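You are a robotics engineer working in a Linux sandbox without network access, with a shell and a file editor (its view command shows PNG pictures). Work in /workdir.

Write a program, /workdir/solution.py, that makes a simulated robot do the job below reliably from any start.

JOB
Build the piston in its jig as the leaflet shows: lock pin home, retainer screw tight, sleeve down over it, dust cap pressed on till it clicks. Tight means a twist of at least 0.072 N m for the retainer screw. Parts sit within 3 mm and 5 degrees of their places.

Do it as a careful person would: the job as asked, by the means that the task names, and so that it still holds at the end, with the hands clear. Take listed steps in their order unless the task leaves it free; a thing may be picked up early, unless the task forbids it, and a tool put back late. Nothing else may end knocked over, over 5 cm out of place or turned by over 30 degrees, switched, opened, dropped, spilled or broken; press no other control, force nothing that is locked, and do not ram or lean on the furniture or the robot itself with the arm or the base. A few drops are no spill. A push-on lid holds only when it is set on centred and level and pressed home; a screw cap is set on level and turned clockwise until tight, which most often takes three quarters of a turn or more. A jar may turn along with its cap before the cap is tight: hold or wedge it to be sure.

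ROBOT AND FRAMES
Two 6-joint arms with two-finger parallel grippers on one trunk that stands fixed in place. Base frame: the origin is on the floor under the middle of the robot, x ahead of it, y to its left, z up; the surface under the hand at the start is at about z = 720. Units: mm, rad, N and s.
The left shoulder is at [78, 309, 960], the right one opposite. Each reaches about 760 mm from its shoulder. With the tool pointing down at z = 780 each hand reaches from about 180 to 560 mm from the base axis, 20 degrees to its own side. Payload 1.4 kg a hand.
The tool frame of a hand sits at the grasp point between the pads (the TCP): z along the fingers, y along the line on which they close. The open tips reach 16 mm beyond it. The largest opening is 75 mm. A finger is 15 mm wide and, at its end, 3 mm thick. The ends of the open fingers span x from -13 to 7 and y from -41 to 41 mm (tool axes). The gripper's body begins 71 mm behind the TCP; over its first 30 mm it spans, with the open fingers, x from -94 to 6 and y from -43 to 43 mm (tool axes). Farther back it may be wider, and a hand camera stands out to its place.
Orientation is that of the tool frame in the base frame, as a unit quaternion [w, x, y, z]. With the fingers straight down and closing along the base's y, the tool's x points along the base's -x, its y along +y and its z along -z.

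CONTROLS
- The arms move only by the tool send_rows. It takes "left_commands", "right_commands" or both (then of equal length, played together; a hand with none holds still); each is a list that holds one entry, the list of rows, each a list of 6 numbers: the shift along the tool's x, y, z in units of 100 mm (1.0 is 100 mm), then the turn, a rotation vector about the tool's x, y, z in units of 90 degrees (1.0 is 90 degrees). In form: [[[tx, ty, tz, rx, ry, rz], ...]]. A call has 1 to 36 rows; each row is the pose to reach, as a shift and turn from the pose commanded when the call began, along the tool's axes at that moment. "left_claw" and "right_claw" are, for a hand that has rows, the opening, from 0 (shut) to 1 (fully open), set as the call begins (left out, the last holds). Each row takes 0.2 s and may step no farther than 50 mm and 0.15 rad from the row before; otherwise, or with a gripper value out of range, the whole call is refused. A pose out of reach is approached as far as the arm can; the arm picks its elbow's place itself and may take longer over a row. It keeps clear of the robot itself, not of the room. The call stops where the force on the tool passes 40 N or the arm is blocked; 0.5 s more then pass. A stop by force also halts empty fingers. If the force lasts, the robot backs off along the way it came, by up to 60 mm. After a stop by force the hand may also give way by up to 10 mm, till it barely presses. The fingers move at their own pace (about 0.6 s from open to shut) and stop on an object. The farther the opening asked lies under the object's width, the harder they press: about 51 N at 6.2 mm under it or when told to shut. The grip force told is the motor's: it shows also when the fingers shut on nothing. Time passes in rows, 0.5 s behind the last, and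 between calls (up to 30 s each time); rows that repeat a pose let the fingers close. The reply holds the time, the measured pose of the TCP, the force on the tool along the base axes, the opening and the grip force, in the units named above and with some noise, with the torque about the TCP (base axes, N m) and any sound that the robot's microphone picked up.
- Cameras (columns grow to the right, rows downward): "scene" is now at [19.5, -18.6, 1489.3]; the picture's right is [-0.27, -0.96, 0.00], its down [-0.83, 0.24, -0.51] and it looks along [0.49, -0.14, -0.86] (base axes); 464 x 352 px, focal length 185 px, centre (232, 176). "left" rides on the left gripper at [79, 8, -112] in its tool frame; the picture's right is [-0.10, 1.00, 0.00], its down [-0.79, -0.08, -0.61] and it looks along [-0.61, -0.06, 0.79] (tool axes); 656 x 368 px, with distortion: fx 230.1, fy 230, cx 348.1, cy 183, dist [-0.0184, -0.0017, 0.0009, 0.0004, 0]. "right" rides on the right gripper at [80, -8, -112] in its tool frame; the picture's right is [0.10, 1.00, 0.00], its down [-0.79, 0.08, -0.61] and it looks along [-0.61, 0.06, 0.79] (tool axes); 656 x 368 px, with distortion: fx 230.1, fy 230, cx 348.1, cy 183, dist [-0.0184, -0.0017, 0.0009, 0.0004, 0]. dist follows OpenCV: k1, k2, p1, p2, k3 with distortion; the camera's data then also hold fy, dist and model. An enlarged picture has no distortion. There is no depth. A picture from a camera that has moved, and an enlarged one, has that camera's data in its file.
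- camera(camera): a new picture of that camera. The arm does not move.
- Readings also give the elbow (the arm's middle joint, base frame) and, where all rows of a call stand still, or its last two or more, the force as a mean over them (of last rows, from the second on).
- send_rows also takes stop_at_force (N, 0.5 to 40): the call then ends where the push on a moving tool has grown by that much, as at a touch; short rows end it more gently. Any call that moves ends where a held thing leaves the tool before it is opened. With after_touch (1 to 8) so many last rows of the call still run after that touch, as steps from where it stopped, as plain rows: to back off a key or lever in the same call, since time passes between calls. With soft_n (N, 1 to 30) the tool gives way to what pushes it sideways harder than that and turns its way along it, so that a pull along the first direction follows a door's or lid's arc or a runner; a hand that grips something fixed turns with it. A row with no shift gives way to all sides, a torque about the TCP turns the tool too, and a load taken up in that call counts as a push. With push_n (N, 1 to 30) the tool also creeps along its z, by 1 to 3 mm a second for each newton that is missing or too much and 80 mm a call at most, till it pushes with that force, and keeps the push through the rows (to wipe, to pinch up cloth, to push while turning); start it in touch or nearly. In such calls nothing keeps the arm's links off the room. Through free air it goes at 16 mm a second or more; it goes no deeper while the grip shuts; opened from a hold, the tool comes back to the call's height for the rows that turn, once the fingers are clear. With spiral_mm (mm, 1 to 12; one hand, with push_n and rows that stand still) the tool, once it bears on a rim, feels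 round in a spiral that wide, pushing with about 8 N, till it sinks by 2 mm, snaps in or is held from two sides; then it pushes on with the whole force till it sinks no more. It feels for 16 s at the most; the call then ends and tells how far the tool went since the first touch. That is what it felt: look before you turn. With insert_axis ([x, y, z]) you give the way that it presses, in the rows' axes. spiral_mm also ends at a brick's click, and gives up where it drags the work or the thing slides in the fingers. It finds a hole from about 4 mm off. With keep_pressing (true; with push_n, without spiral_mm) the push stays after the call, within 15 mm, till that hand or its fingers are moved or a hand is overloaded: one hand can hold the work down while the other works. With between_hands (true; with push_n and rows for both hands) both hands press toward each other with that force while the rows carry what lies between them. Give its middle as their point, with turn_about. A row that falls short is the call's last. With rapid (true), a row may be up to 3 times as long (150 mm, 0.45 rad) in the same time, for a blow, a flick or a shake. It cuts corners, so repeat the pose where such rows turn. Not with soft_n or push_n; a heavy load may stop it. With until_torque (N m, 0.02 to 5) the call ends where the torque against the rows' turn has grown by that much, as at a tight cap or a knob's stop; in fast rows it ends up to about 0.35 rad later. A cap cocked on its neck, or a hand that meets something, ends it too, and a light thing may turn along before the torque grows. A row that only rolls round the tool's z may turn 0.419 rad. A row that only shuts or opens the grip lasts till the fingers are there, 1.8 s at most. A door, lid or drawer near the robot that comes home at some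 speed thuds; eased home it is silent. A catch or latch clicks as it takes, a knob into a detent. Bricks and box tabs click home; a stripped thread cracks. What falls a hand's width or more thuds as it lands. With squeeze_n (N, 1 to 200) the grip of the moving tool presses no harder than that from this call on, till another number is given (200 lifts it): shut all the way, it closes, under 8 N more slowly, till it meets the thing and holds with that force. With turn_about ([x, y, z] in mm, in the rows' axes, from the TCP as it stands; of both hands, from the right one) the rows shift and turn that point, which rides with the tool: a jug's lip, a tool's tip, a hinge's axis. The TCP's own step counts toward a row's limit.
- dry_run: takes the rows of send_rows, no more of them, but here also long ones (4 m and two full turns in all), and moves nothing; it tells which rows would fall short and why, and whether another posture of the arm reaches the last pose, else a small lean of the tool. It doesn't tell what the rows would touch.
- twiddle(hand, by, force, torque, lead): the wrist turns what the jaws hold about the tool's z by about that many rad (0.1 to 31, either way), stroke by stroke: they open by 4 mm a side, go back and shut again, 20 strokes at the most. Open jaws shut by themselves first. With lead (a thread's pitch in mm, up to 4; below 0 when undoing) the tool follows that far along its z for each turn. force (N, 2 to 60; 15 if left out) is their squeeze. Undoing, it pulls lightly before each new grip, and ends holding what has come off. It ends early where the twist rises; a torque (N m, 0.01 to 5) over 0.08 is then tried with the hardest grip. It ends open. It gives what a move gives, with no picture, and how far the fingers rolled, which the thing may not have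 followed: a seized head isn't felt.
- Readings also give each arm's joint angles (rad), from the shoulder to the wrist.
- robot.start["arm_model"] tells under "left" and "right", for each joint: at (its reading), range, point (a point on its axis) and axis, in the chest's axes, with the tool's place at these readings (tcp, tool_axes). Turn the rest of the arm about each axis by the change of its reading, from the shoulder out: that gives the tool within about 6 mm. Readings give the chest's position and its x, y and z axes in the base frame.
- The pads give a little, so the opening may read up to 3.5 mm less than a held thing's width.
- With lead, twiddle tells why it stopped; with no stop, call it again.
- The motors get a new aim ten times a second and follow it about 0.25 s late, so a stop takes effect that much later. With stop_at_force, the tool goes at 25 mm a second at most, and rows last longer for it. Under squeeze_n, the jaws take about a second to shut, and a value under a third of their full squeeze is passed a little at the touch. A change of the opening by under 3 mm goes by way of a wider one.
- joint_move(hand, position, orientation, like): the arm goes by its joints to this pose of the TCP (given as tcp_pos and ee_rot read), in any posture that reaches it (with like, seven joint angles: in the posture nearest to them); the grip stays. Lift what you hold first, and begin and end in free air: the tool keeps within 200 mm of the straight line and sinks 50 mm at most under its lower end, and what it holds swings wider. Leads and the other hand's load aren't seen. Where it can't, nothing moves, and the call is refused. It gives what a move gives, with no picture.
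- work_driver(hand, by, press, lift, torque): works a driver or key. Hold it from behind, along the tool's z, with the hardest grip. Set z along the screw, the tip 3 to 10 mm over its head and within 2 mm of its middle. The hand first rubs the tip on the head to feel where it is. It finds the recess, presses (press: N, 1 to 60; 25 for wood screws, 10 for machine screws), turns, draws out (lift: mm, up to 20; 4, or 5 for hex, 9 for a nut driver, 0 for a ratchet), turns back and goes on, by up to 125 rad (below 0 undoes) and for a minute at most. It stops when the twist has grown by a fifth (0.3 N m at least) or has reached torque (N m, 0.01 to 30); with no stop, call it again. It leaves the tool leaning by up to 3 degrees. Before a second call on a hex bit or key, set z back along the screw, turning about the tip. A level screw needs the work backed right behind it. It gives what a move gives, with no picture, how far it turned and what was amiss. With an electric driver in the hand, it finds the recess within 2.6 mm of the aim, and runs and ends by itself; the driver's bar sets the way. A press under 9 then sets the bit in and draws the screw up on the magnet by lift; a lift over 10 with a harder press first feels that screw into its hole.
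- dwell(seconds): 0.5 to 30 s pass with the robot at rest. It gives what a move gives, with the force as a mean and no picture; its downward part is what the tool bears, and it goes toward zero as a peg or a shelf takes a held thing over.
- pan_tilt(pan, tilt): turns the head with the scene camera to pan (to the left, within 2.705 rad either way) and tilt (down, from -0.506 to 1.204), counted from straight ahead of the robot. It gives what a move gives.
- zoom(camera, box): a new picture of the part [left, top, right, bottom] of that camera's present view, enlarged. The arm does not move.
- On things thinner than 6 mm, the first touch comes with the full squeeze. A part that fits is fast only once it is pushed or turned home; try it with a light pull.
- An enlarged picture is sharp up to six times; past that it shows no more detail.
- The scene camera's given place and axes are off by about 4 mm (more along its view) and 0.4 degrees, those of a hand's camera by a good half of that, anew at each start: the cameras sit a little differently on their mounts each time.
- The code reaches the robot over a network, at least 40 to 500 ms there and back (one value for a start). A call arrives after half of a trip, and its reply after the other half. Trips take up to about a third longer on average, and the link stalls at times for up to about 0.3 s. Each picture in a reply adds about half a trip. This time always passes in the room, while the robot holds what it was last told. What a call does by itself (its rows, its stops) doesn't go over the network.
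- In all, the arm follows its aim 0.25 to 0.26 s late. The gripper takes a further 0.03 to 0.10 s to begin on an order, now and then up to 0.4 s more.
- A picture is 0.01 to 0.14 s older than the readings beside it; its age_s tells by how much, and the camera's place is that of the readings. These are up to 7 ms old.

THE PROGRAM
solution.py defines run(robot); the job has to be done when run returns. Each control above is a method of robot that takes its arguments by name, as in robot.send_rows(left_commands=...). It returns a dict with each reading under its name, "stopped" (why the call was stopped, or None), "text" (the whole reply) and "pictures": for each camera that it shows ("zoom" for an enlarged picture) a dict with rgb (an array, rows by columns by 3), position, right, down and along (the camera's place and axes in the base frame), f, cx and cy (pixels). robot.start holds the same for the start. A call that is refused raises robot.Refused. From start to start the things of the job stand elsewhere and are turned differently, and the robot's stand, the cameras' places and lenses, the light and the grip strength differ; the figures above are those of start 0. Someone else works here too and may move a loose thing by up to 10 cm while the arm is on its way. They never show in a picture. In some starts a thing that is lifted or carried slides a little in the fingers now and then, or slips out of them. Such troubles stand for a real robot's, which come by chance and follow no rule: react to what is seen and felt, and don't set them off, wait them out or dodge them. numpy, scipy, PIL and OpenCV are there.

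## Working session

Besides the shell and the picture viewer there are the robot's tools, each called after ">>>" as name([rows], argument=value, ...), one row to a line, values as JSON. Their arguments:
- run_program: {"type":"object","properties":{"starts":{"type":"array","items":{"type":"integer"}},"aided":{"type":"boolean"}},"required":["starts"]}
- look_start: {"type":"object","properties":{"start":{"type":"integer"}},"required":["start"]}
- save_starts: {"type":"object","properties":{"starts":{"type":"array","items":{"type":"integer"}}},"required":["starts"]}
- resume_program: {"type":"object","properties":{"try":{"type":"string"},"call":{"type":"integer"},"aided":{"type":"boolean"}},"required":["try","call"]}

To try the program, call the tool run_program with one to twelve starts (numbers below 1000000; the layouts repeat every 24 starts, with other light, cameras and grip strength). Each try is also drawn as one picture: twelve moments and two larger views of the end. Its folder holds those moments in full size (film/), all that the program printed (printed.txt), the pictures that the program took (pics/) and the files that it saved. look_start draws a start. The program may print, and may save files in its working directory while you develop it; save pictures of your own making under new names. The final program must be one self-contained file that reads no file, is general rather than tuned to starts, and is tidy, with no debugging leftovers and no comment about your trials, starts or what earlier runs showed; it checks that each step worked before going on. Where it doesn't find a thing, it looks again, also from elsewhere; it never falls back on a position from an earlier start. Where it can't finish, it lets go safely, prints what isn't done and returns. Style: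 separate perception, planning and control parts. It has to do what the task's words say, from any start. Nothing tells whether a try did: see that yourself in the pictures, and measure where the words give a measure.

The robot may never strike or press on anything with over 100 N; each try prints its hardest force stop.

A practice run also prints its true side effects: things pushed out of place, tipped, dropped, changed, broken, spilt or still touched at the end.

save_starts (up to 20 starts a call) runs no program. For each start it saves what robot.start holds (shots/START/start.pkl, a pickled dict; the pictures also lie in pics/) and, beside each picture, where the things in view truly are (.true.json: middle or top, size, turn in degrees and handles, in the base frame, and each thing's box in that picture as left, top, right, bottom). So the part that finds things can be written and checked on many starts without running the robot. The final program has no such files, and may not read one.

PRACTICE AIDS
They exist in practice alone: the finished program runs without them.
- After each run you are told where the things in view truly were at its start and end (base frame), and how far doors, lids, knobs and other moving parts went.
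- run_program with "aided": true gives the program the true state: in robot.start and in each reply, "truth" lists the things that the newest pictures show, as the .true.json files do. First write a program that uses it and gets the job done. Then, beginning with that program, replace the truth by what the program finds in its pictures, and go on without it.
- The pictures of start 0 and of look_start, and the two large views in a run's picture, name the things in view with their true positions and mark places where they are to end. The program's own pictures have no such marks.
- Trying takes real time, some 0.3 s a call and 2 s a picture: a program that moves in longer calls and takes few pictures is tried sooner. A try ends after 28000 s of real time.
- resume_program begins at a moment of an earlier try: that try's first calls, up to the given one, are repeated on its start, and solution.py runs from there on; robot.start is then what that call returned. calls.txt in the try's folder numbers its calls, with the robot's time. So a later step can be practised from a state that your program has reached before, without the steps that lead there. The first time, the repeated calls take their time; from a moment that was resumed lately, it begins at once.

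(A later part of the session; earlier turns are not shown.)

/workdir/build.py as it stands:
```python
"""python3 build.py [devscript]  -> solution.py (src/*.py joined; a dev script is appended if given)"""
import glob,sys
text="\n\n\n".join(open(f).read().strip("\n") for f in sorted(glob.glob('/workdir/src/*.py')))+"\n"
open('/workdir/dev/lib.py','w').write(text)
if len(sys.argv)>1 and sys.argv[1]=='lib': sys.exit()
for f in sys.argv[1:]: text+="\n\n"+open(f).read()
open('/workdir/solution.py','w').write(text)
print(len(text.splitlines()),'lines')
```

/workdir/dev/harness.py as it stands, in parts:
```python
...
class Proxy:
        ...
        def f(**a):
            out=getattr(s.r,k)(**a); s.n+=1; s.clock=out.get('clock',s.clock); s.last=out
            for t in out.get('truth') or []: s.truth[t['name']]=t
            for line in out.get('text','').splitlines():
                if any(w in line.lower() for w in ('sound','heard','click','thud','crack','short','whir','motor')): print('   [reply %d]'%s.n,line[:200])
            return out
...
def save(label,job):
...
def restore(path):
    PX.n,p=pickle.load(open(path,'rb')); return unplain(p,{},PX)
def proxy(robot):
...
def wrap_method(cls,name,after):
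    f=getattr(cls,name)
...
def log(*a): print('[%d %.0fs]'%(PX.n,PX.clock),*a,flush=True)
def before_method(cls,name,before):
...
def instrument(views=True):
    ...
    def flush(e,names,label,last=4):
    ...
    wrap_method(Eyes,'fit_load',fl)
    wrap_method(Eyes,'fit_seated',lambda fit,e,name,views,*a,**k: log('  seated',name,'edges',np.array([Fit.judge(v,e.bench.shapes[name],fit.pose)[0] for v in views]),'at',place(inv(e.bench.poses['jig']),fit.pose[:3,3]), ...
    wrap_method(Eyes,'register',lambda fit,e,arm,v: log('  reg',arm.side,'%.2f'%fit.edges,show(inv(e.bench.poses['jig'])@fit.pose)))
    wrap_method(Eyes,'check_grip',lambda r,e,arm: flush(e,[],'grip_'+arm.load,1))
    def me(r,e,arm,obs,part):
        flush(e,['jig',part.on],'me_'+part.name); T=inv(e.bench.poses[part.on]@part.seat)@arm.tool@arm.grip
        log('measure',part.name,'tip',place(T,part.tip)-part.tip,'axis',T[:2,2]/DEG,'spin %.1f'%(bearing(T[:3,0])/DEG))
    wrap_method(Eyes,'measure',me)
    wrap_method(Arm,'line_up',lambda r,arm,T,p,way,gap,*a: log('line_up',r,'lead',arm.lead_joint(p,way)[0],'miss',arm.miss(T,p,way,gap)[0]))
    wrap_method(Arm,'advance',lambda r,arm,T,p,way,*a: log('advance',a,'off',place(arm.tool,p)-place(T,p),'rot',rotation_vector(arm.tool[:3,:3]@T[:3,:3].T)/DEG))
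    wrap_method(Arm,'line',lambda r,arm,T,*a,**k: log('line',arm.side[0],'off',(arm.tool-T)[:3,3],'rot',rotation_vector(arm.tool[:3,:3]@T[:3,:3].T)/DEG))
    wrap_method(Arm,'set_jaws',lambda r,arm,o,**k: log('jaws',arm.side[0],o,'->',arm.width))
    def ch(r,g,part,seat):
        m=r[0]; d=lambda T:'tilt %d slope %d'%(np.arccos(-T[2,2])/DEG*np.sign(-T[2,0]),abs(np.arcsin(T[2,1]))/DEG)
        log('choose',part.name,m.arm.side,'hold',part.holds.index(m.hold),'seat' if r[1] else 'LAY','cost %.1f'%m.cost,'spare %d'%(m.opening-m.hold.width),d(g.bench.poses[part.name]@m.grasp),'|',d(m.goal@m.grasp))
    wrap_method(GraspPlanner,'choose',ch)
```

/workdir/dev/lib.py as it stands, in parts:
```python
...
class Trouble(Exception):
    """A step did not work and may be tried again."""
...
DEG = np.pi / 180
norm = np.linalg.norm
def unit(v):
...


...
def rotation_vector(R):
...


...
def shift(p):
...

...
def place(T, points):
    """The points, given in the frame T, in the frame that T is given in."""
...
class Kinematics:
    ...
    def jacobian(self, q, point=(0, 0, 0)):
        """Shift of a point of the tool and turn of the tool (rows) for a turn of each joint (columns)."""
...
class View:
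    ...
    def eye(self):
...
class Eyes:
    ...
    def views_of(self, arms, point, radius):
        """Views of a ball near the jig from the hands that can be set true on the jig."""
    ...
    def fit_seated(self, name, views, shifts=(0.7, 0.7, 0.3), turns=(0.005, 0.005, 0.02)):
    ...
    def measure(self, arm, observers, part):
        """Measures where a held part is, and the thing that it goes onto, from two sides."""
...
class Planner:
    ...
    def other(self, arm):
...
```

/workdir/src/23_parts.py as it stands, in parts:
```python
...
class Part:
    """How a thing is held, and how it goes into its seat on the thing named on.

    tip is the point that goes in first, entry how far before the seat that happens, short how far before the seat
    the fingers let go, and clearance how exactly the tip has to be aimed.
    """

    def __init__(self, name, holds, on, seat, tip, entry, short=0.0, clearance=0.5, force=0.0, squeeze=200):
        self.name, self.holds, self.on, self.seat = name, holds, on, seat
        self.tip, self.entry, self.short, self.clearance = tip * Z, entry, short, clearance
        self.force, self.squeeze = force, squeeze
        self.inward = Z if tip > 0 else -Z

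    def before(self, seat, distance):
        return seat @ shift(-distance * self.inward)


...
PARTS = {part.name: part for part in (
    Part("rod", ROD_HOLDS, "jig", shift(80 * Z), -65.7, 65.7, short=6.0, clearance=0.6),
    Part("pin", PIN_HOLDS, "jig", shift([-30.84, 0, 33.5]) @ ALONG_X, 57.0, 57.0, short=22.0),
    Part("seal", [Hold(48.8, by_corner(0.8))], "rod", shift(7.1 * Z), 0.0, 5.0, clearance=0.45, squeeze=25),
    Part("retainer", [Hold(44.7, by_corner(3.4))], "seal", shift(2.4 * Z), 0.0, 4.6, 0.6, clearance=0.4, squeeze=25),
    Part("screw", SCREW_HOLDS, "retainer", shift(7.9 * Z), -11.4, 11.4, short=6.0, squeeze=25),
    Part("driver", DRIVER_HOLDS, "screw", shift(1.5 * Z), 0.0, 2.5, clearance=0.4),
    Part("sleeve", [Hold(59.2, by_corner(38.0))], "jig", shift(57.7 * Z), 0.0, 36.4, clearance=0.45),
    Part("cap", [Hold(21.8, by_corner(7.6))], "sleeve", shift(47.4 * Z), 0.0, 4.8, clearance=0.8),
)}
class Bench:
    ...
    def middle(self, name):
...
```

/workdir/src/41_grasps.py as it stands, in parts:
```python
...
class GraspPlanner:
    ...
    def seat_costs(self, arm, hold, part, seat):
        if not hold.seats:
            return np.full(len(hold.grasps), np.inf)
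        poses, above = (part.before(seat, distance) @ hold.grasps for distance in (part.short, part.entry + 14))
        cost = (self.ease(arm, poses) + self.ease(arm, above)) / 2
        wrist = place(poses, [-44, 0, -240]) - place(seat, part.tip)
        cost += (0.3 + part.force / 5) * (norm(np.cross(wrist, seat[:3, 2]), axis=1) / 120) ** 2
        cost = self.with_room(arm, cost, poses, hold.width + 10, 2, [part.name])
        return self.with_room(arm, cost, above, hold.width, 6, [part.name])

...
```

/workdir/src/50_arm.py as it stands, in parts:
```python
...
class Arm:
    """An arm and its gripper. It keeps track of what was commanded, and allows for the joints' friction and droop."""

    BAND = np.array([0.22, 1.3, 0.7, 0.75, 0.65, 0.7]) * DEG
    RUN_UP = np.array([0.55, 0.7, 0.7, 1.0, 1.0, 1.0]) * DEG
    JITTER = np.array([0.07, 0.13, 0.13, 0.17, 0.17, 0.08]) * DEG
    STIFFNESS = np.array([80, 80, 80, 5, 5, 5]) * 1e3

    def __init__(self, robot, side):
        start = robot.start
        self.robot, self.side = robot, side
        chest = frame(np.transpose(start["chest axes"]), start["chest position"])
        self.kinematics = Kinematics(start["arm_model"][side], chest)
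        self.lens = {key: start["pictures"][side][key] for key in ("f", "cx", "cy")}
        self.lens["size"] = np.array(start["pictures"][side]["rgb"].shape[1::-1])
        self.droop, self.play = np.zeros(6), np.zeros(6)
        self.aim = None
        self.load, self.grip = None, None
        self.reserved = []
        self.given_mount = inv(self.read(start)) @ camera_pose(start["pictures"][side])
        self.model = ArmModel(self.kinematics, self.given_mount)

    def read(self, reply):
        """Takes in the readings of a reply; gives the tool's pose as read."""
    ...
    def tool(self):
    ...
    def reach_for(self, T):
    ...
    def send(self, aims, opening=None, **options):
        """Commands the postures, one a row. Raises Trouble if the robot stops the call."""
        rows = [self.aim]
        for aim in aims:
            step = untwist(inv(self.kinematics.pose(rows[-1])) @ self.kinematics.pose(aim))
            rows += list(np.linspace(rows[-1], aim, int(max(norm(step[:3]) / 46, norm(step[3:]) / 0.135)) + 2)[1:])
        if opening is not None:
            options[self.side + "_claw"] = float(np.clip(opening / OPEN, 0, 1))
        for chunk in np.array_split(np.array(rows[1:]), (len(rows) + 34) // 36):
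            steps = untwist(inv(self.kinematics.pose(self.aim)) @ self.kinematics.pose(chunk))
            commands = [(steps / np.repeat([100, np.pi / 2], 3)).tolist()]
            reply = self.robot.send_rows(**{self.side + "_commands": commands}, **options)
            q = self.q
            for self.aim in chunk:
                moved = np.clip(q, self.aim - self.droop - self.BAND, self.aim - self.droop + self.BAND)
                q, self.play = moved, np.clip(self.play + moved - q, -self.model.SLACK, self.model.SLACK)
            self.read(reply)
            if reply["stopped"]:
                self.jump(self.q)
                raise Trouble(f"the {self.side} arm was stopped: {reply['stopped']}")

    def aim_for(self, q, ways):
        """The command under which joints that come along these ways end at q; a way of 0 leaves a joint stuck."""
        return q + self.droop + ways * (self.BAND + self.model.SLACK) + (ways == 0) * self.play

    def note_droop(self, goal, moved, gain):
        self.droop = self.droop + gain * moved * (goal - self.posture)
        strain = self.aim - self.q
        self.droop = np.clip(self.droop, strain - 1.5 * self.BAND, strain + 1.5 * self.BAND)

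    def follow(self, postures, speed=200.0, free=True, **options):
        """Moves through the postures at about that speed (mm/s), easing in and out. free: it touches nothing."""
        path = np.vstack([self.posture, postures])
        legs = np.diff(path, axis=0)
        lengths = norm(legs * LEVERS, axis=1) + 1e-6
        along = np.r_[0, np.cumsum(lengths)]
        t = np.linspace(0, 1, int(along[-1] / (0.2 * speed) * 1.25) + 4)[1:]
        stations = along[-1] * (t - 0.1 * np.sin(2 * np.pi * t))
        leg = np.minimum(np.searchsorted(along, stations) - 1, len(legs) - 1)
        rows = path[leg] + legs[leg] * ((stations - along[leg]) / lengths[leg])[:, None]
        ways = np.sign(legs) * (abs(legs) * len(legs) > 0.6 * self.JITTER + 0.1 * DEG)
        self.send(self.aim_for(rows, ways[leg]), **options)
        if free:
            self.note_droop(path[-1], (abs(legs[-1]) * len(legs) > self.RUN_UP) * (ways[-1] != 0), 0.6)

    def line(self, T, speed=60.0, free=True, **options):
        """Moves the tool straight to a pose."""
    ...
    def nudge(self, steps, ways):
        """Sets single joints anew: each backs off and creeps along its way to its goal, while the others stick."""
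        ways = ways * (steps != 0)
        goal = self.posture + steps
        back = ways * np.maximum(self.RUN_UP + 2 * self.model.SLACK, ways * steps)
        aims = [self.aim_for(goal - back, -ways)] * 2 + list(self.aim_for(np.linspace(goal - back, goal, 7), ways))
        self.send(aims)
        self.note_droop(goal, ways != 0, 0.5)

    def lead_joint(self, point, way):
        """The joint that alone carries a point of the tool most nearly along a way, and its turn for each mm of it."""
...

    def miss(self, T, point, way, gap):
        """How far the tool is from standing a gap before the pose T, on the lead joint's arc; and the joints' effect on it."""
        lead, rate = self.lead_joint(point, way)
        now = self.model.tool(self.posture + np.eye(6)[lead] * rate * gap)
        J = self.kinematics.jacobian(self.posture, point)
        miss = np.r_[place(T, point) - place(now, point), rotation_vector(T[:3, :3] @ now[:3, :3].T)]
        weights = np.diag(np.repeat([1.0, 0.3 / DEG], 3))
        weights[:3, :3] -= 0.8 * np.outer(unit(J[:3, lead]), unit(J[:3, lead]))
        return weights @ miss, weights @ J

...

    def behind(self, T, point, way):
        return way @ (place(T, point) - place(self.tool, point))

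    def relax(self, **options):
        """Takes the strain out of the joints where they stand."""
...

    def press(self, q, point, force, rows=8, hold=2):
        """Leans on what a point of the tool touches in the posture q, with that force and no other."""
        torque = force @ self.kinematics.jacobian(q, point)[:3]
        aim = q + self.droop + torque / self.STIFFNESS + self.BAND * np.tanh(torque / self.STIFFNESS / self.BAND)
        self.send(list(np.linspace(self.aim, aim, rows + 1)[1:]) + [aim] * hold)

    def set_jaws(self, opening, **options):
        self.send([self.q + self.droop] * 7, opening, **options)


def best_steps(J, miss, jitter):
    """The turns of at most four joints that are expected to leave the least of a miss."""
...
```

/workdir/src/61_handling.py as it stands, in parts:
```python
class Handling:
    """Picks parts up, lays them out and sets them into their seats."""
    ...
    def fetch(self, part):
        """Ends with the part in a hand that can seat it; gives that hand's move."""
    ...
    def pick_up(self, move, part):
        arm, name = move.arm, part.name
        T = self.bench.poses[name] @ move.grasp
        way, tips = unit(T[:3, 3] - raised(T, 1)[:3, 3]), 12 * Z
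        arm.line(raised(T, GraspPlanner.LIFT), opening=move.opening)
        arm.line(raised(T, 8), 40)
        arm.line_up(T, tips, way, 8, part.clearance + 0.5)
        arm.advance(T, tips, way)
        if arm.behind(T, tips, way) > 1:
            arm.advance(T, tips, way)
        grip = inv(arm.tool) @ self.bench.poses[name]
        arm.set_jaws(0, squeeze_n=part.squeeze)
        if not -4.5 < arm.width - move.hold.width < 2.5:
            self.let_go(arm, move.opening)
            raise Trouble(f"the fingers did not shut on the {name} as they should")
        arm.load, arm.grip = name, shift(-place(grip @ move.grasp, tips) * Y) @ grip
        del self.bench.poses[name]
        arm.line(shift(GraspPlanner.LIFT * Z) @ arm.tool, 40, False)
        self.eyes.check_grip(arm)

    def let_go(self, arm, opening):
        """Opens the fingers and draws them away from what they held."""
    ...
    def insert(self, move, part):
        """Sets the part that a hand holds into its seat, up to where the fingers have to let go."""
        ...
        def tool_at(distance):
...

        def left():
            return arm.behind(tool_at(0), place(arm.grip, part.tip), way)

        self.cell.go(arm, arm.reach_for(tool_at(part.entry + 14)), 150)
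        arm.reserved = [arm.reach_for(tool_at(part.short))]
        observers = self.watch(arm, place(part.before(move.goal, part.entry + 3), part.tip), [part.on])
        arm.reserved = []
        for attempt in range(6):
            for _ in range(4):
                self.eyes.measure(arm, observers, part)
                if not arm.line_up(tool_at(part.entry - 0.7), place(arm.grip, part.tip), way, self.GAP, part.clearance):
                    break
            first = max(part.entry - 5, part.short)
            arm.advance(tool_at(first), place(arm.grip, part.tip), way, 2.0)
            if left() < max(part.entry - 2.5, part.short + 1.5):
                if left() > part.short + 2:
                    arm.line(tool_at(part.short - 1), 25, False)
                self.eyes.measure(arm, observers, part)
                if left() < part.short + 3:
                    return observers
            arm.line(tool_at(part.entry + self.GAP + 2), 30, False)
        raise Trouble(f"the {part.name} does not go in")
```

View /tmp/a.png

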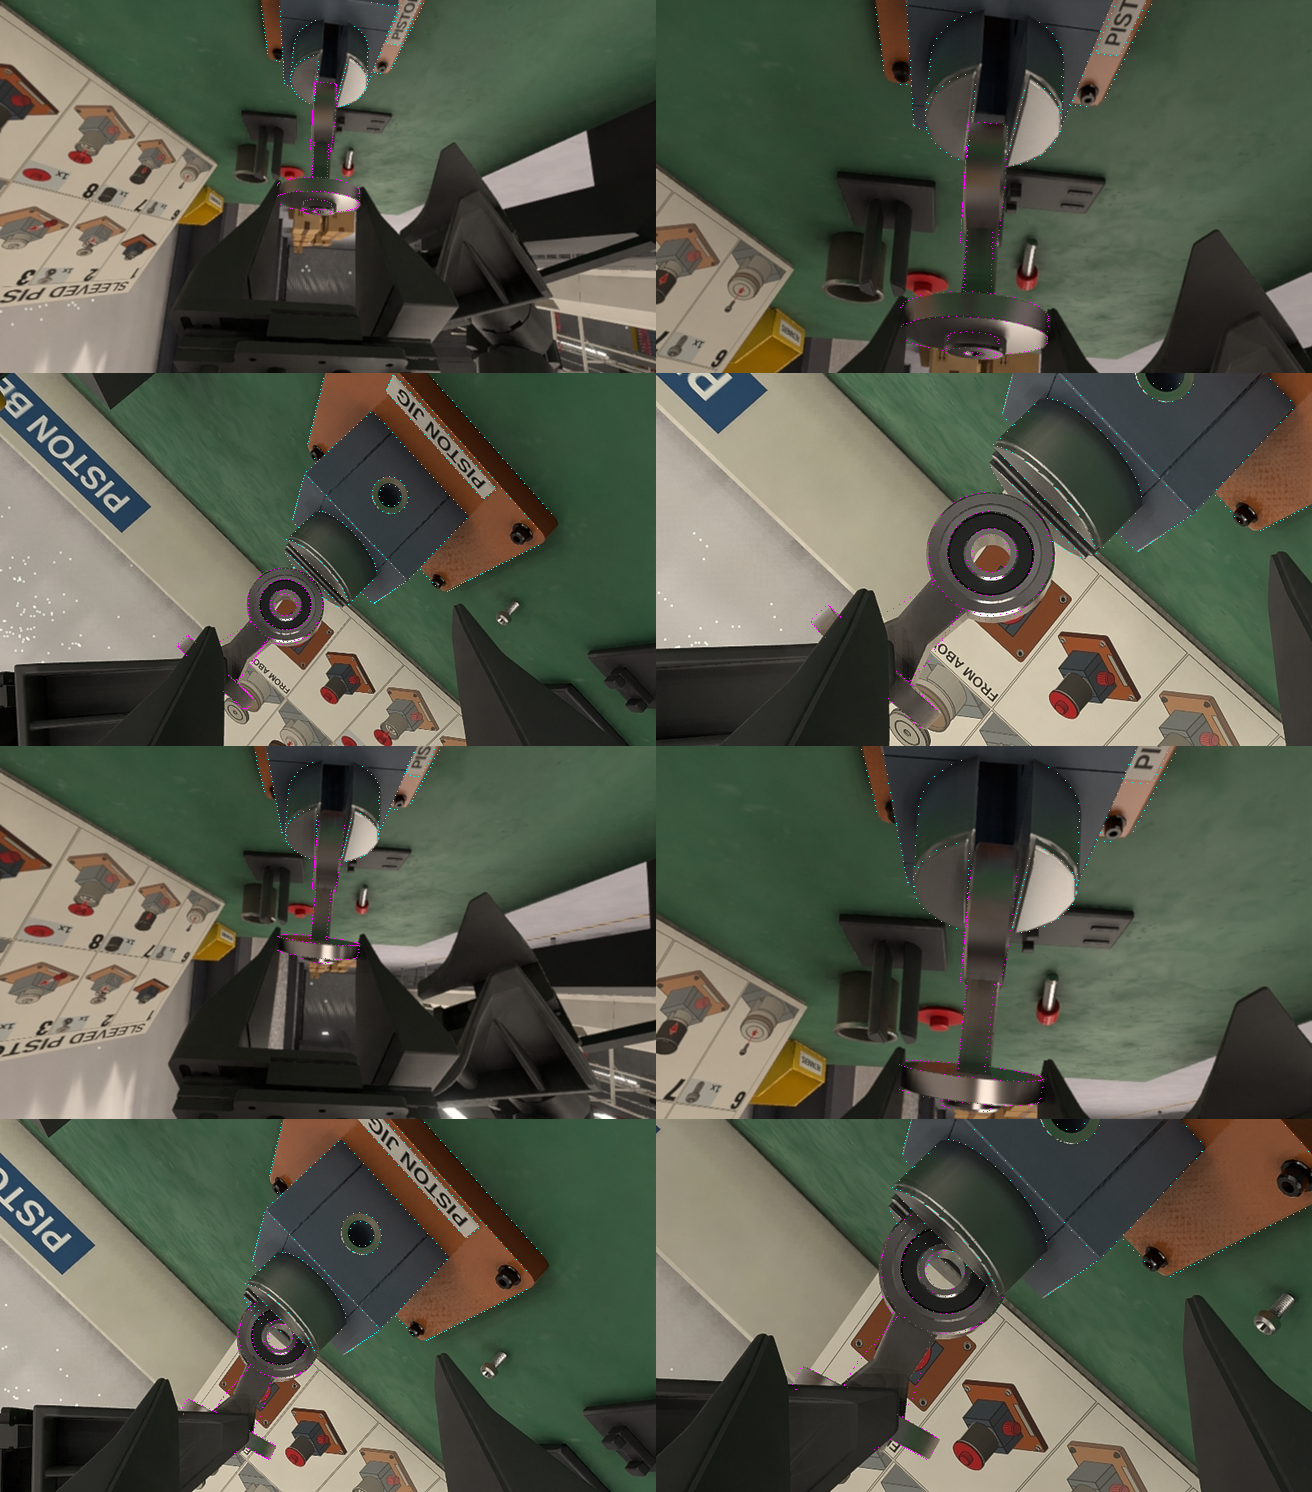

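```bash
cd /workdir; python3 - <<'E'
p='src/50_arm.py'; s=open(p).read()
s=s.replace("self.droop, self.play = np.zeros(6), np.zeros(6)","self.droop, self.band, self.play = np.zeros(6), self.BAND.copy(), np.zeros(6)")
s=s.replace("moved = np.clip(q, self.aim - self.droop - self.BAND, self.aim - self.droop + self.BAND)","moved = np.clip(q, self.aim - self.droop - self.band, self.aim - self.droop + self.band)")
s=s.replace("ways * (self.BAND + self.model.SLACK)","ways * (self.band + self.model.SLACK)")
a=s.index("    def note_droop("); b=s.index("    def follow(")
s=s[:a]+'''    def note_lag(self, goal, ways):
        """Learns droop and friction from where joints that came along these ways through free air have stopped."""
        lag = (goal - self.posture) * (ways != 0)
        lag *= np.where(abs(lag) > 2.5 * self.JITTER, 0.8, 0.45)
        band = np.clip(self.band + 0.4 * ways * lag, 0.5 * self.BAND, 1.8 * self.BAND)
        self.droop, self.band = self.droop + lag - ways * (band - self.band), band
        strain = self.aim - self.q
        self.droop = np.clip(self.droop, strain - 1.5 * self.band, strain + 1.5 * self.band)

'''+s[b:]
s=s.replace("self.note_droop(path[-1], (abs(legs[-1]) * len(legs) > self.RUN_UP) * (ways[-1] != 0), 0.6)","self.note_lag(path[-1], (abs(legs[-1]) * len(legs) > self.RUN_UP) * ways[-1])")
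s=s.replace("self.note_droop(goal, ways != 0, 0.5)","self.note_lag(goal, ways)")
a=s.index("    def miss("); b=s.index("    def behind(")
s=s[:a]+'''    def miss(self, T, point, way, gap, tolerance):
        """How far the tool is from standing a gap before the pose T on the lead joint's arc, and each joint's effect.

        Both count in units of the tolerance, which is a distance and an angle.
        """
        lead, rate = self.lead_joint(point, way)
        now = self.model.tool(self.posture + np.eye(6)[lead] * rate * gap)
        J = self.kinematics.jacobian(self.posture, point)
        miss = np.r_[place(T, point) - place(now, point), rotation_vector(T[:3, :3] @ now[:3, :3].T)]
        weights = np.diag(1 / np.repeat(tolerance, 3))
        weights[:3, :3] -= np.outer(unit(J[:3, lead]), unit(J[:3, lead])) * (1 / tolerance[0] - 0.3)
        return weights @ miss, weights @ J

    def line_up(self, T, point, way, gap, tolerance, content=1.0, tries=10):
        """Sets the tool so that one joint alone can carry it into the pose T. Gives whether it had to move."""
        for attempt in range(tries):
            miss, J = self.miss(T, point, way, gap, tolerance)
            if max(norm(miss[:3]), norm(miss[3:])) < (1 + 0.06 * attempt if attempt else content):
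                return attempt > 0
            if norm(miss[:3]) * tolerance[0] > 5 or norm(miss[3:]) * tolerance[1] > 2 * DEG:
                lead, rate = self.lead_joint(point, way)
                self.line(self.model.tool(self.reach_for(T) - np.eye(6)[lead] * rate * gap))
            else:
                along = way @ unit(self.kinematics.jacobian(self.posture, point)[:3].T).T
                self.nudge(best_steps(J, miss, self.JITTER), np.where(abs(along) > 0.25, np.sign(along), 1))
        return True

    def advance(self, T, point, way, beyond=0.0, free=False):
        """Turns the lead joint alone, until a point of the tool is as far along the way as T has it, or beyond."""
        lead, rate = self.lead_joint(point, way)
        steps = np.eye(6)[lead] * rate * (self.behind(T, point, way) + beyond)
        goal = self.posture + steps
        self.send(self.aim_for(np.linspace(self.posture, goal, 7), np.sign(steps)))
        if free:
            self.note_lag(goal, np.sign(steps))

    def lean(self, T, point, force, shake=False, rows=5):
        """Goes for the pose T and, where a point of the tool is held up, presses there with that force and no other."""
        goal = self.reach_for(T)
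        strain = force @ self.kinematics.jacobian(self.posture, point)[:3] / self.STIFFNESS
        ways = np.clip((goal - self.posture + strain) / (0.25 * DEG), -1, 1)
        aim = self.aim_for(goal, ways) + strain
        phases = np.arange(8)[:, None] * np.pi / 2 + [0, 0, 0, 0, 1.6, 0.8]
        self.send([*np.linspace(self.aim, aim, rows + 1)[1:], *(aim + self.SHAKE * np.sin(phases))[:8 * shake], aim])

    def feed(self, T, point, way, limit, stride=9.0, enough=1.0):
        """Works a point of the tool along a way to the pose T, pressing up to the limit where it sticks."""
        force, step = 0.0, stride
        for _ in range(40):
            left = self.behind(T, point, way)
            if left < enough:
                return True
            self.lean(shift(-way * max(left - step, -1)) @ T, point, force * way, force > 0)
            if left - self.behind(T, point, way) > 0.4 * min(step, left):
                force, step = 0.6 * force * (force > 2), stride
            elif force >= limit:
                break
            else:
                force, step = min(limit, 1.5 * force + 1), 2.0
        return False

'''+s[b:]
a=s.index("    def press("); b=s.index("    def set_jaws(")
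s=s[:a]+s[b:]
s=s.replace("    STIFFNESS =","    SHAKE = np.array([0, 0, 0, 1.6, 1.6, 2.0]) * DEG\n    STIFFNESS =")
open(p,'w').write(s)

p='src/61_handling.py'; s=open(p).read()
s=s.replace('''        arm.line_up(T, tips, way, 8, part.clearance + 0.5)
        arm.advance(T, tips, way)
        if arm.behind(T, tips, way) > 1:
            arm.advance(T, tips, way)
''','''        arm.line_up(T, tips, way, 8, (part.tolerance[0] + 0.5, 1.5 * DEG))
        for _ in range(3):
            if arm.behind(T, tips, way) > 0.8:
                arm.advance(T, tips, way, free=True)
''')
a=s.index("        for attempt in range(6):\n            for _ in range(4):")
s=s[:a]+'''        for attempt in range(6):
            for content in (1, 1.3, 1.6, 2):
                self.eyes.measure(arm, observers, part)
                tip = place(arm.grip, part.tip)
                if not arm.line_up(tool_at(part.entry - 0.7), tip, way, self.GAP, part.tolerance, content):
                    break
            arm.advance(tool_at(max(part.entry - 4, part.short)), tip, way, 1.5)
            if left() > part.entry - 2:
                arm.advance(tool_at(max(part.entry - 4, part.short)), tip, way, 4)
            if left() < max(part.entry - 2, part.short + 1.5):
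                arm.feed(tool_at(part.short), tip, way, part.force)
                arm.relax()
                self.eyes.measure(arm, observers, part)
                if left() < part.short + 3:
                    return observers
            arm.feed(tool_at(part.entry + self.GAP), tip, -way, part.force)
        raise Trouble(f"the {part.name} does not go in")
'''
open(p,'w').write(s)

p='src/23_parts.py'; s=open(p).read()
s=s.replace("short=0.0, clearance=0.5, force=0.0, squeeze=200):","short=0.0, tolerance=(0.5, 1.0), force=4.0, squeeze=200):")
s=s.replace("self.tip, self.entry, self.short, self.clearance = tip * Z, entry, short, clearance","self.tip, self.entry, self.short, self.tolerance = tip * Z, entry, short, np.multiply(tolerance, [1, DEG])")
s=s.replace("and clearance how exactly the tip has to be aimed.","tolerance how exactly the tip has to be aimed (mm, degrees), and force how hard it may be pushed.")
s=s.replace("short=6.0, clearance=0.6)","short=4.0, tolerance=(0.8, 0.7), force=8)").replace("short=22.0)","short=22.0, force=6)")
s=s.replace("clearance=0.45, squeeze","tolerance=(0.45, 1.0), squeeze").replace("clearance=0.4, squeeze","tolerance=(0.4, 1.0), squeeze").replace("clearance=0.4)","tolerance=(0.4, 1.0))").replace("clearance=0.45)","tolerance=(0.45, 0.7), force=20)").replace("clearance=0.8)","tolerance=(0.6, 1.0))")
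open(p,'w').write(s)
p='src/41_grasps.py'; s=open(p).read()
s=s.replace("(0.3 + part.force / 5) *","(0.1 + part.force / 16) *")
open(p,'w').write(s)

p='dev/harness.py'; s=open(p).read()
s=s.replace("lambda r,arm,T,p,way,gap,*a: log('line_up',r,'lead',arm.lead_joint(p,way)[0],'miss',arm.miss(T,p,way,gap)[0])","lambda r,arm,T,p,way,gap,tol,*a: log('line_up',r,'lead',arm.lead_joint(p,way)[0],'miss',arm.miss(T,p,way,gap,tol)[0])")
s=s.replace("lambda r,arm,T,p,way,*a: log('advance'","lambda r,arm,T,p,way,*a,**k: log('advance'")
s+='''    wrap_method(Arm,'lean',lambda r,arm,T,p,F,*a,**k: log('  lean F %.1f'%norm(F),'off',place(arm.tool,p)-place(T,p),'rot',rotation_vector(arm.tool[:3,:3]@T[:3,:3].T)/DEG,'read',arm.force))
    wrap_method(Arm,'feed',lambda r,arm,T,p,way,*a,**k: log('feed',r,'left %.1f'%arm.behind(T,p,way)))
    def nl(arm,goal,ways):
        import sys
        with open('lag.txt','a') as f: f.write(' '.join([arm.side,sys._getframe(2).f_code.co_name]+['%.5f'%x for x in np.r_[arm.q,arm.aim,ways,goal-arm.posture,arm.droop,arm.band]])+'\\n')
    before_method(Arm,'note_lag',nl)
'''
open(p,'w').write(s)
E
cat > dev/e2.py <<'E'
def run(robot):
    c=restore_up(proxy(robot),'/workdir/runs/020_start0/ck_rod.pkl'); instrument(); h=Handling(c)
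    for n in ('pin',):
        p=PARTS[n]; m=h.fetch(p); save('has_'+n,c); obs=h.insert(m,p); save('in_'+n,c); h.let_go(m.arm,m.hold.width+10)
        v=c.eyes.views_of([m.arm]+obs,c.bench.middle(n),45); f=c.eyes.fit_seated(n,v,(1.5,1.5,1.5),(.03,.03,.03)); c.bench.poses[n]=f.pose; flush(c.eyes,['jig',n],'done_'+n)
        save(n,c)
E
cat >> dev/harness.py <<'E'
def restore_up(px,path):
    c=restore(path)
    for a in c.arms:
        if not hasattr(a,'band'): a.band=a.BAND.copy()
    return c
E
python3 build.py dev/harness.py dev/e2.py
```

```text
2065 lines
```

>>> resume_program(try="020_start0", call=209)

```text
start 0: the program ran to its end; ended at 621 s after 56 calls; force stops 0; side effects: none; picture: runs/021_start0/film.png
truly, at the start (base frame, mm): piston rod middle [392.0, -110.0, 741.0], turned 134.0 degrees; lock pin middle [450.0, 129.0, 729.0], turned -172.0 degrees; cup seal middle [421.0, -346.0, 745.0], turned -57.0 degrees; cup retainer middle [465.0, -413.0, 745.0], turned -57.0 degrees; flanged sleeve middle [620.0, 140.0, 746.0], turned -94.0 degrees; retainer screw middle [528.0, -54.0, 728.0], turned 20.0 degrees; dust cap middle [557.0, 221.0, 730.0], turned 96.0 degrees; white seal board middle [435.0, -367.0, 733.0], turned -57.0 degrees; electric cross screwdriver middle [599.0, -400.0, 879.0], turned -90.0 degrees; way bar (green end pushed in: it drives in; red: o middle [594.0, -400.0, 828.0], slid to 5.0 (shut -5.0, open 5.0); piston fork middle [580.0, 50.0, 758.0], turned -90.0 degrees
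truly, at the end (base frame, mm): piston rod middle [559.0, -287.0, 736.0], turned 169.0 degrees; lock pin middle [482.0, -150.0, 753.0], turned -92.0 degrees; cup seal middle [421.0, -346.0, 745.0], turned -57.0 degrees; cup retainer middle [465.0, -413.0, 745.0], turned -57.0 degrees; flanged sleeve middle [620.0, 140.0, 746.0], turned -94.0 degrees; retainer screw middle [528.0, -54.0, 728.0], turned 20.0 degrees; dust cap middle [557.0, 221.0, 730.0], turned 96.0 degrees; electric cross screwdriver middle [599.0, -400.0, 879.0], turned -90.0 degrees; white seal board middle [435.0, -367.0, 733.0], turned -57.0 degrees; piston fork middle [580.0, 50.0, 758.0], turned -90.0 degrees; leaflet middle [845.0, 31.0, 853.0], turned -77.0 degrees
truly, parts that move: way bar (green end pushed in: it drives in; red: o slides from -5 (shut) to 5 (open) mm: 5 at the start, 5 to 5 on the way, 5 at the end; electric cross screwdriver shaft turns from 0 (shut) to 360 (open) degrees: -0 at the start, -0 to -0 on the way, -0 at the end
  0.15  0.08] w 20.5
[235 574s]   load pin 2 edges [0.45 0.45] change [ 0.01 -0.   -0.18] [-0.67  0.15  0.08] w 20.5
[235 574s] measure pin tip [  0.52  -3.68 -61.19] axis [ 0.46 -1.34] spin -9.7
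[237 582s] line_up True lead 0 miss [-0.83  0.61 -0.29  0.4  -0.67  0.34]
[238 582s]   reg left 0.69 [ 0.78  0.83 -0.02 -0.04  0.04  0.13]
[240 582s]   reg right 0.66 [ 0.18  0.04  0.02  0.02 -0.05  0.01]
[241 582s]   load pin 2 edges [0.46 0.44] change [-0.01 -1.12  0.17] [0.09 0.41 1.54] w 20.5
[241 582s]   load pin 2 edges [0.46 0.44] change [-0.01 -1.12  0.17] [0.09 0.41 1.54] w 20.5
[241 582s] measure pin tip [ -1.76  -3.86 -59.92] axis [-0.5  -0.81] spin -10.3
[244 594s] line_up True lead 0 miss [-0.6   0.46 -0.85  0.49  0.02  0.68]
[245 594s]   reg left 0.68 [ 0.09 -0.01  0.19 -0.04  0.02  0.01]
[247 594s]   reg right 0.66 [ 0.02  0.05  0.09  0.03 -0.01 -0.01]
[248 594s]   load pin 2 edges [0.42 0.44] change [-0.    0.19  0.21] [ 0.25  0.01 -0.18] w 20.5
[248 594s]   load pin 2 edges [0.42 0.44] change [-0.    0.19  0.21] [ 0.25  0.01 -0.18] w 20.5
[248 594s] measure pin tip [ -0.16  -3.98 -59.7 ] axis [ 0.13 -1.04] spin -10.4
[248 594s] line_up False lead 0 miss [-0.8   0.73 -0.47  0.43 -0.13  0.53]
[249 600s] advance (1.5,) off [-0.52  1.42 -0.07] rot [-0.51  0.16 -0.26]
[250 602s]   lean F 0.0 off [-0.08  0.07 -0.54] rot [ 0.41 -0.05 -0.25] read [-3.6  4.1  0.1]
[251 604s]   lean F 0.0 off [-0.13  0.12 -0.59] rot [ 0.69 -0.01 -0.34] read [-2.2  1.6  1.2]
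[252 606s]   lean F 0.0 off [-1.45  0.48 -0.67] rot [ 0.27  0.15 -0.52] read [-3.3  4.8  0.2]
[253 608s]   lean F 0.0 off [-1.95  1.79 -0.42] rot [0.33 0.16 0.01] read [-3.3  4.3 -0.5]
[253 608s] feed True left 0.9
[255 609s]   reg left 0.70 [-0.03  0.4   0.45  0.02 -0.01  0.09]
[257 609s]   reg right 0.59 [ 0.08 -0.22 -0.04  0.   -0.01 -0.02]
[258 609s]   load pin 2 edges [0.56 0.43] change [-0.   -0.09  0.39] [-0.46  0.12  0.33] w 20.5
[258 609s]   load pin 2 edges [0.56 0.43] change [-0.   -0.09  0.39] [-0.46  0.12  0.33] w 20.5
[258 609s] measure pin tip [ -1.28   0.37 -23.18] axis [0.07 0.18] spin -9.6
== checkpoint in_pin call 258 t 609 cpu 27
[260 616s] jaws l 32.8 -> 32.6
[261 619s] line l off [ 0.77 -0.1  -5.65] rot [ 0.3   0.21 -0.24]
[262 619s]   reg left 0.71 [-0.69  0.37 -0.85  0.1   0.07 -0.02]
[264 619s]   reg right 0.63 [ 0.02  0.06 -0.03  0.03 -0.01 -0.  ]
[265 619s]   seated pin edges [0.33 0.26] at [-54.22   0.63  34.53] axis [57.29 -0.59  0.45]
== checkpoint pin call 265 t 619 cpu 28
```

View /workdir/runs/021_start0/film.png

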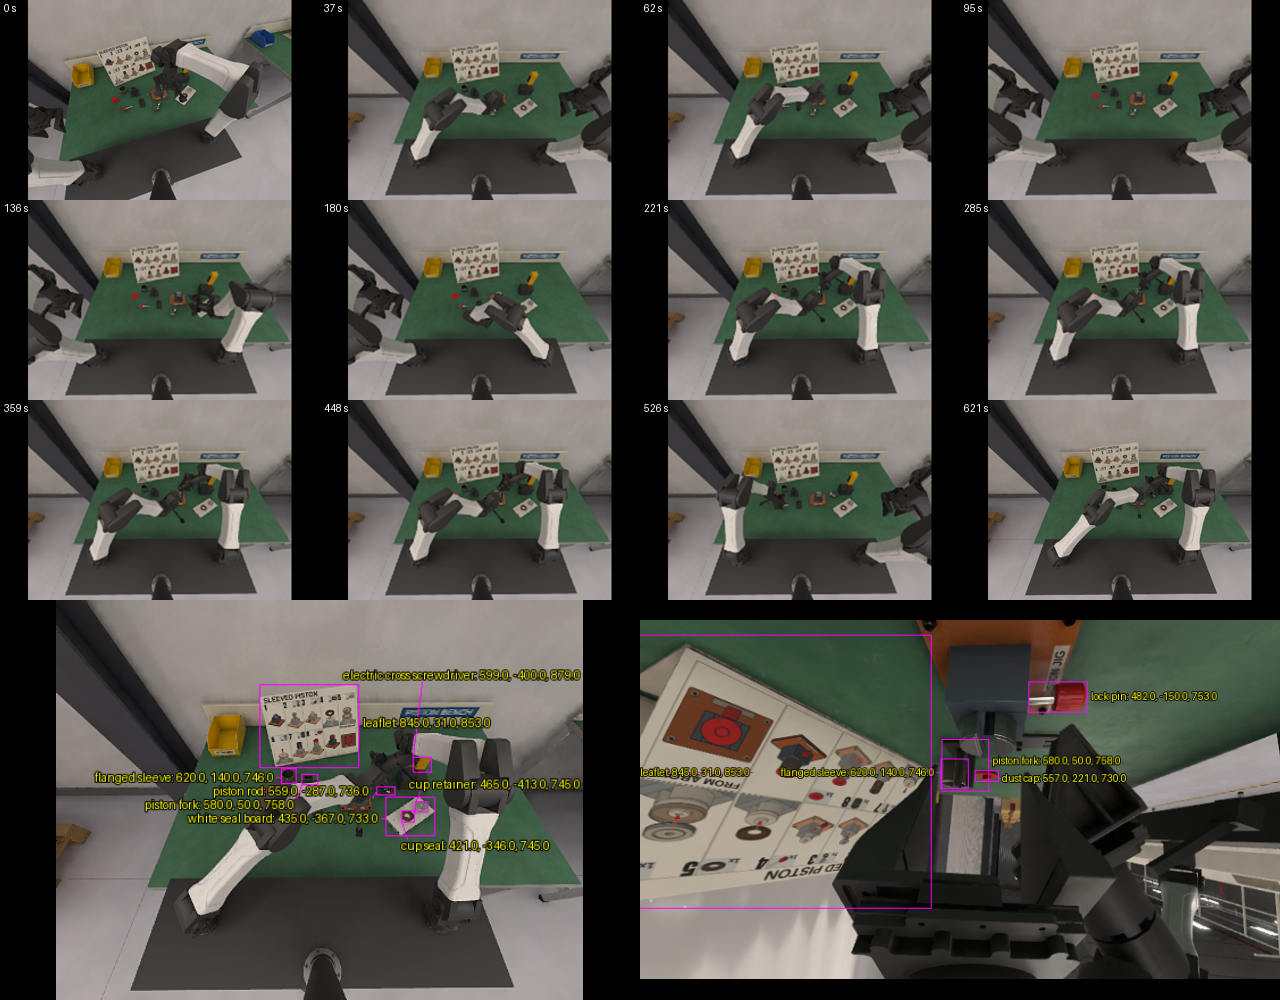

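```bash
cd /workdir; grep -v "reg " runs/021_start0/printed.txt | cut -c1-150 | head -24; head -5 runs/021_start0/calls.txt; sed -n '200,215p' runs/021_start0/calls.txt; tail -5 runs/020_start0/calls.txt
```

```text
[209 0s] choose pin left hold 0 seat cost 4.6 spare 17 tilt 30 slope 0 | tilt 37 slope 10
[212 514s] examine pin left True moved [ 1.94 -2.08  0.  ] turn [-0.49 -0.15  1.34] dz -0.6 score 0.21
[213 517s] line l off [-0.16 -0.08 -1.98] rot [-0.25  0.26  0.01]
[214 519s] line l off [ 1.29 -0.82 -0.47] rot [-0.27 -0.19 -0.12]
[215 522s] line_up True lead 1 miss [-0.4   0.47  0.05  0.13  0.06  0.23]
[216 524s] advance () off [ 1.97 -0.89  1.14] rot [-0.25 -0.4  -0.35]
[217 526s] advance () off [ 1.04 -1.03 -0.18] rot [-0.21 -0.2  -0.4 ]
[218 528s] jaws l 0 -> 20.5
[219 531s] line l off [-2.63  0.04 -4.84] rot [0.04 0.5  0.01]
[220 531s]   load pin 1 edges [0.44] change [22.   3.4 -0. ] [ -2.03   8.12 -26.99] w 20.5
== checkpoint has_pin call 220 t 531 cpu 5
[227 557s]   load pin 2 edges [0.49 0.21] change [ 0.02 -0.46  0.07] [0.46 0.35 0.67] w 20.5
[227 557s]   load pin 2 edges [0.49 0.54] change [ -0.15 -20.99   3.09] [-2.92  4.94 27.49] w 20.5
[227 557s] measure pin tip [-23.68   5.04 -77.  ] axis [-19.84   2.34] spin -9.6
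[228 566s] line l off [-0.54 -3.65  1.94] rot [-0.66 -0.43  0.18]
[231 574s] line_up True lead 0 miss [ 0.28 -0.02  0.33 -0.12 -0.49  0.6 ]
[235 574s]   load pin 2 edges [0.45 0.45] change [ 0.01 -0.   -0.18] [-0.67  0.15  0.08] w 20.5
[235 574s]   load pin 2 edges [0.45 0.45] change [ 0.01 -0.   -0.18] [-0.67  0.15  0.08] w 20.5
[235 574s] measure pin tip [  0.52  -3.68 -61.19] axis [ 0.46 -1.34] spin -9.7
[237 582s] line_up True lead 0 miss [-0.83  0.61 -0.29  0.4  -0.67  0.34]
[241 582s]   load pin 2 edges [0.46 0.44] change [-0.01 -1.12  0.17] [0.09 0.41 1.54] w 20.5
[241 582s]   load pin 2 edges [0.46 0.44] change [-0.01 -1.12  0.17] [0.09 0.41 1.54] w 20.5
[241 582s] measure pin tip [ -1.76  -3.86 -59.92] axis [-0.5  -0.81] spin -10.3
[244 594s] line_up True lead 0 miss [-0.6   0.46 -0.85  0.49  0.02  0.68]
1 0.9 s joint_move
2 1.1 s zoom
3 3.0 s joint_move
4 3.2 s zoom
5 4.8 s pan_tilt
200 489.4 s zoom
201 489.8 s zoom
202 490.4 s zoom
203 494.5 s send_rows
204 496.6 s send_rows
205 499.3 s send_rows
206 499.6 s zoom
207 500.4 s zoom
208 500.8 s zoom
209 501.3 s zoom
210 507.3 s send_rows
211 513.9 s send_rows
212 514.1 s zoom
213 517.2 s send_rows
214 519.4 s send_rows
215 521.9 s send_rows
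205 502.5 s send_rows
206 502.7 s zoom
207 503.5 s zoom
208 503.9 s zoom
209 504.4 s zoom
```

```bash
cd /workdir; paste runs/020_start0/calls.txt runs/021_start0/calls.txt | awk 'NR<=209{d=$2-$6; if (NR<30 || (d-p)^2>0.05) print $1,$2,$4,$6,d; p=d}' | head -70; ls runs/021_start0 runs/021_start0/film runs/021_start0/pics | head -40
```

```text
1 0.9 joint_move 0.9 0
2 1.1 zoom 1.1 0
3 3.0 joint_move 3.0 0
4 3.2 zoom 3.2 0
5 4.8 pan_tilt 4.8 0
6 5.0 camera 5.0 0
7 5.4 zoom 5.4 0
8 5.7 zoom 5.7 0
9 6.0 zoom 6.0 0
10 6.4 zoom 6.4 0
11 6.7 zoom 6.7 0
12 7.0 zoom 7.0 0
13 22.7 send_rows 22.7 0
14 22.9 zoom 22.8 0.1
15 30.2 send_rows 30.1 0.1
16 30.4 zoom 30.2 0.2
17 37.5 send_rows 37.2 0.3
18 42.4 send_rows 42.1 0.3
19 42.6 zoom 42.3 0.3
20 53.3 send_rows 52.8 0.5
21 53.5 zoom 52.9 0.6
22 62.5 send_rows 61.8 0.7
23 67.1 send_rows 66.2 0.9
24 67.3 zoom 66.4 0.9
25 74.4 send_rows 73.5 0.9
26 78.7 send_rows 77.7 1
27 78.9 zoom 77.9 1
28 83.6 send_rows 82.7 0.9
29 83.9 zoom 82.8 1.1
runs/021_start0:
calls.txt
ck_has_pin.pkl
ck_in_pin.pkl
ck_pin.pkl
film
film.png
lag.txt
pics
printed.txt
solution.py
v

runs/021_start0/film:
00_0s.png
01_37s.png
02_62s.png
03_95s.png
04_136s.png
05_180s.png
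06_221s.png
07_285s.png
08_359s.png
09_448s.png
10_526s.png
11_621s.png

runs/021_start0/pics:
246_zoom.json
246_zoom.png
249_zoom.json
249_zoom.png
258_zoom.json
258_zoom.png
263_zoom.json
263_zoom.png
264_zoom.json
264_zoom.png
265_zoom.json
265_zoom.png
```

```bash
cd /workdir/dev; python3 vw.py 021 '*ex_' '*grip' '*c248_' '*c258_me_pin_l' -c 2 -s 1
```

```text
001_c212_ex_pin_l.pkl 002_c220_grip_pin_l.pkl 015_c248_me_pin_l.pkl 016_c248_me_pin_l.pkl 017_c248_me_pin_r.pkl 018_c248_me_pin_r.pkl 019_c258_me_pin_l.pkl 020_c258_me_pin_l.pkl 
```

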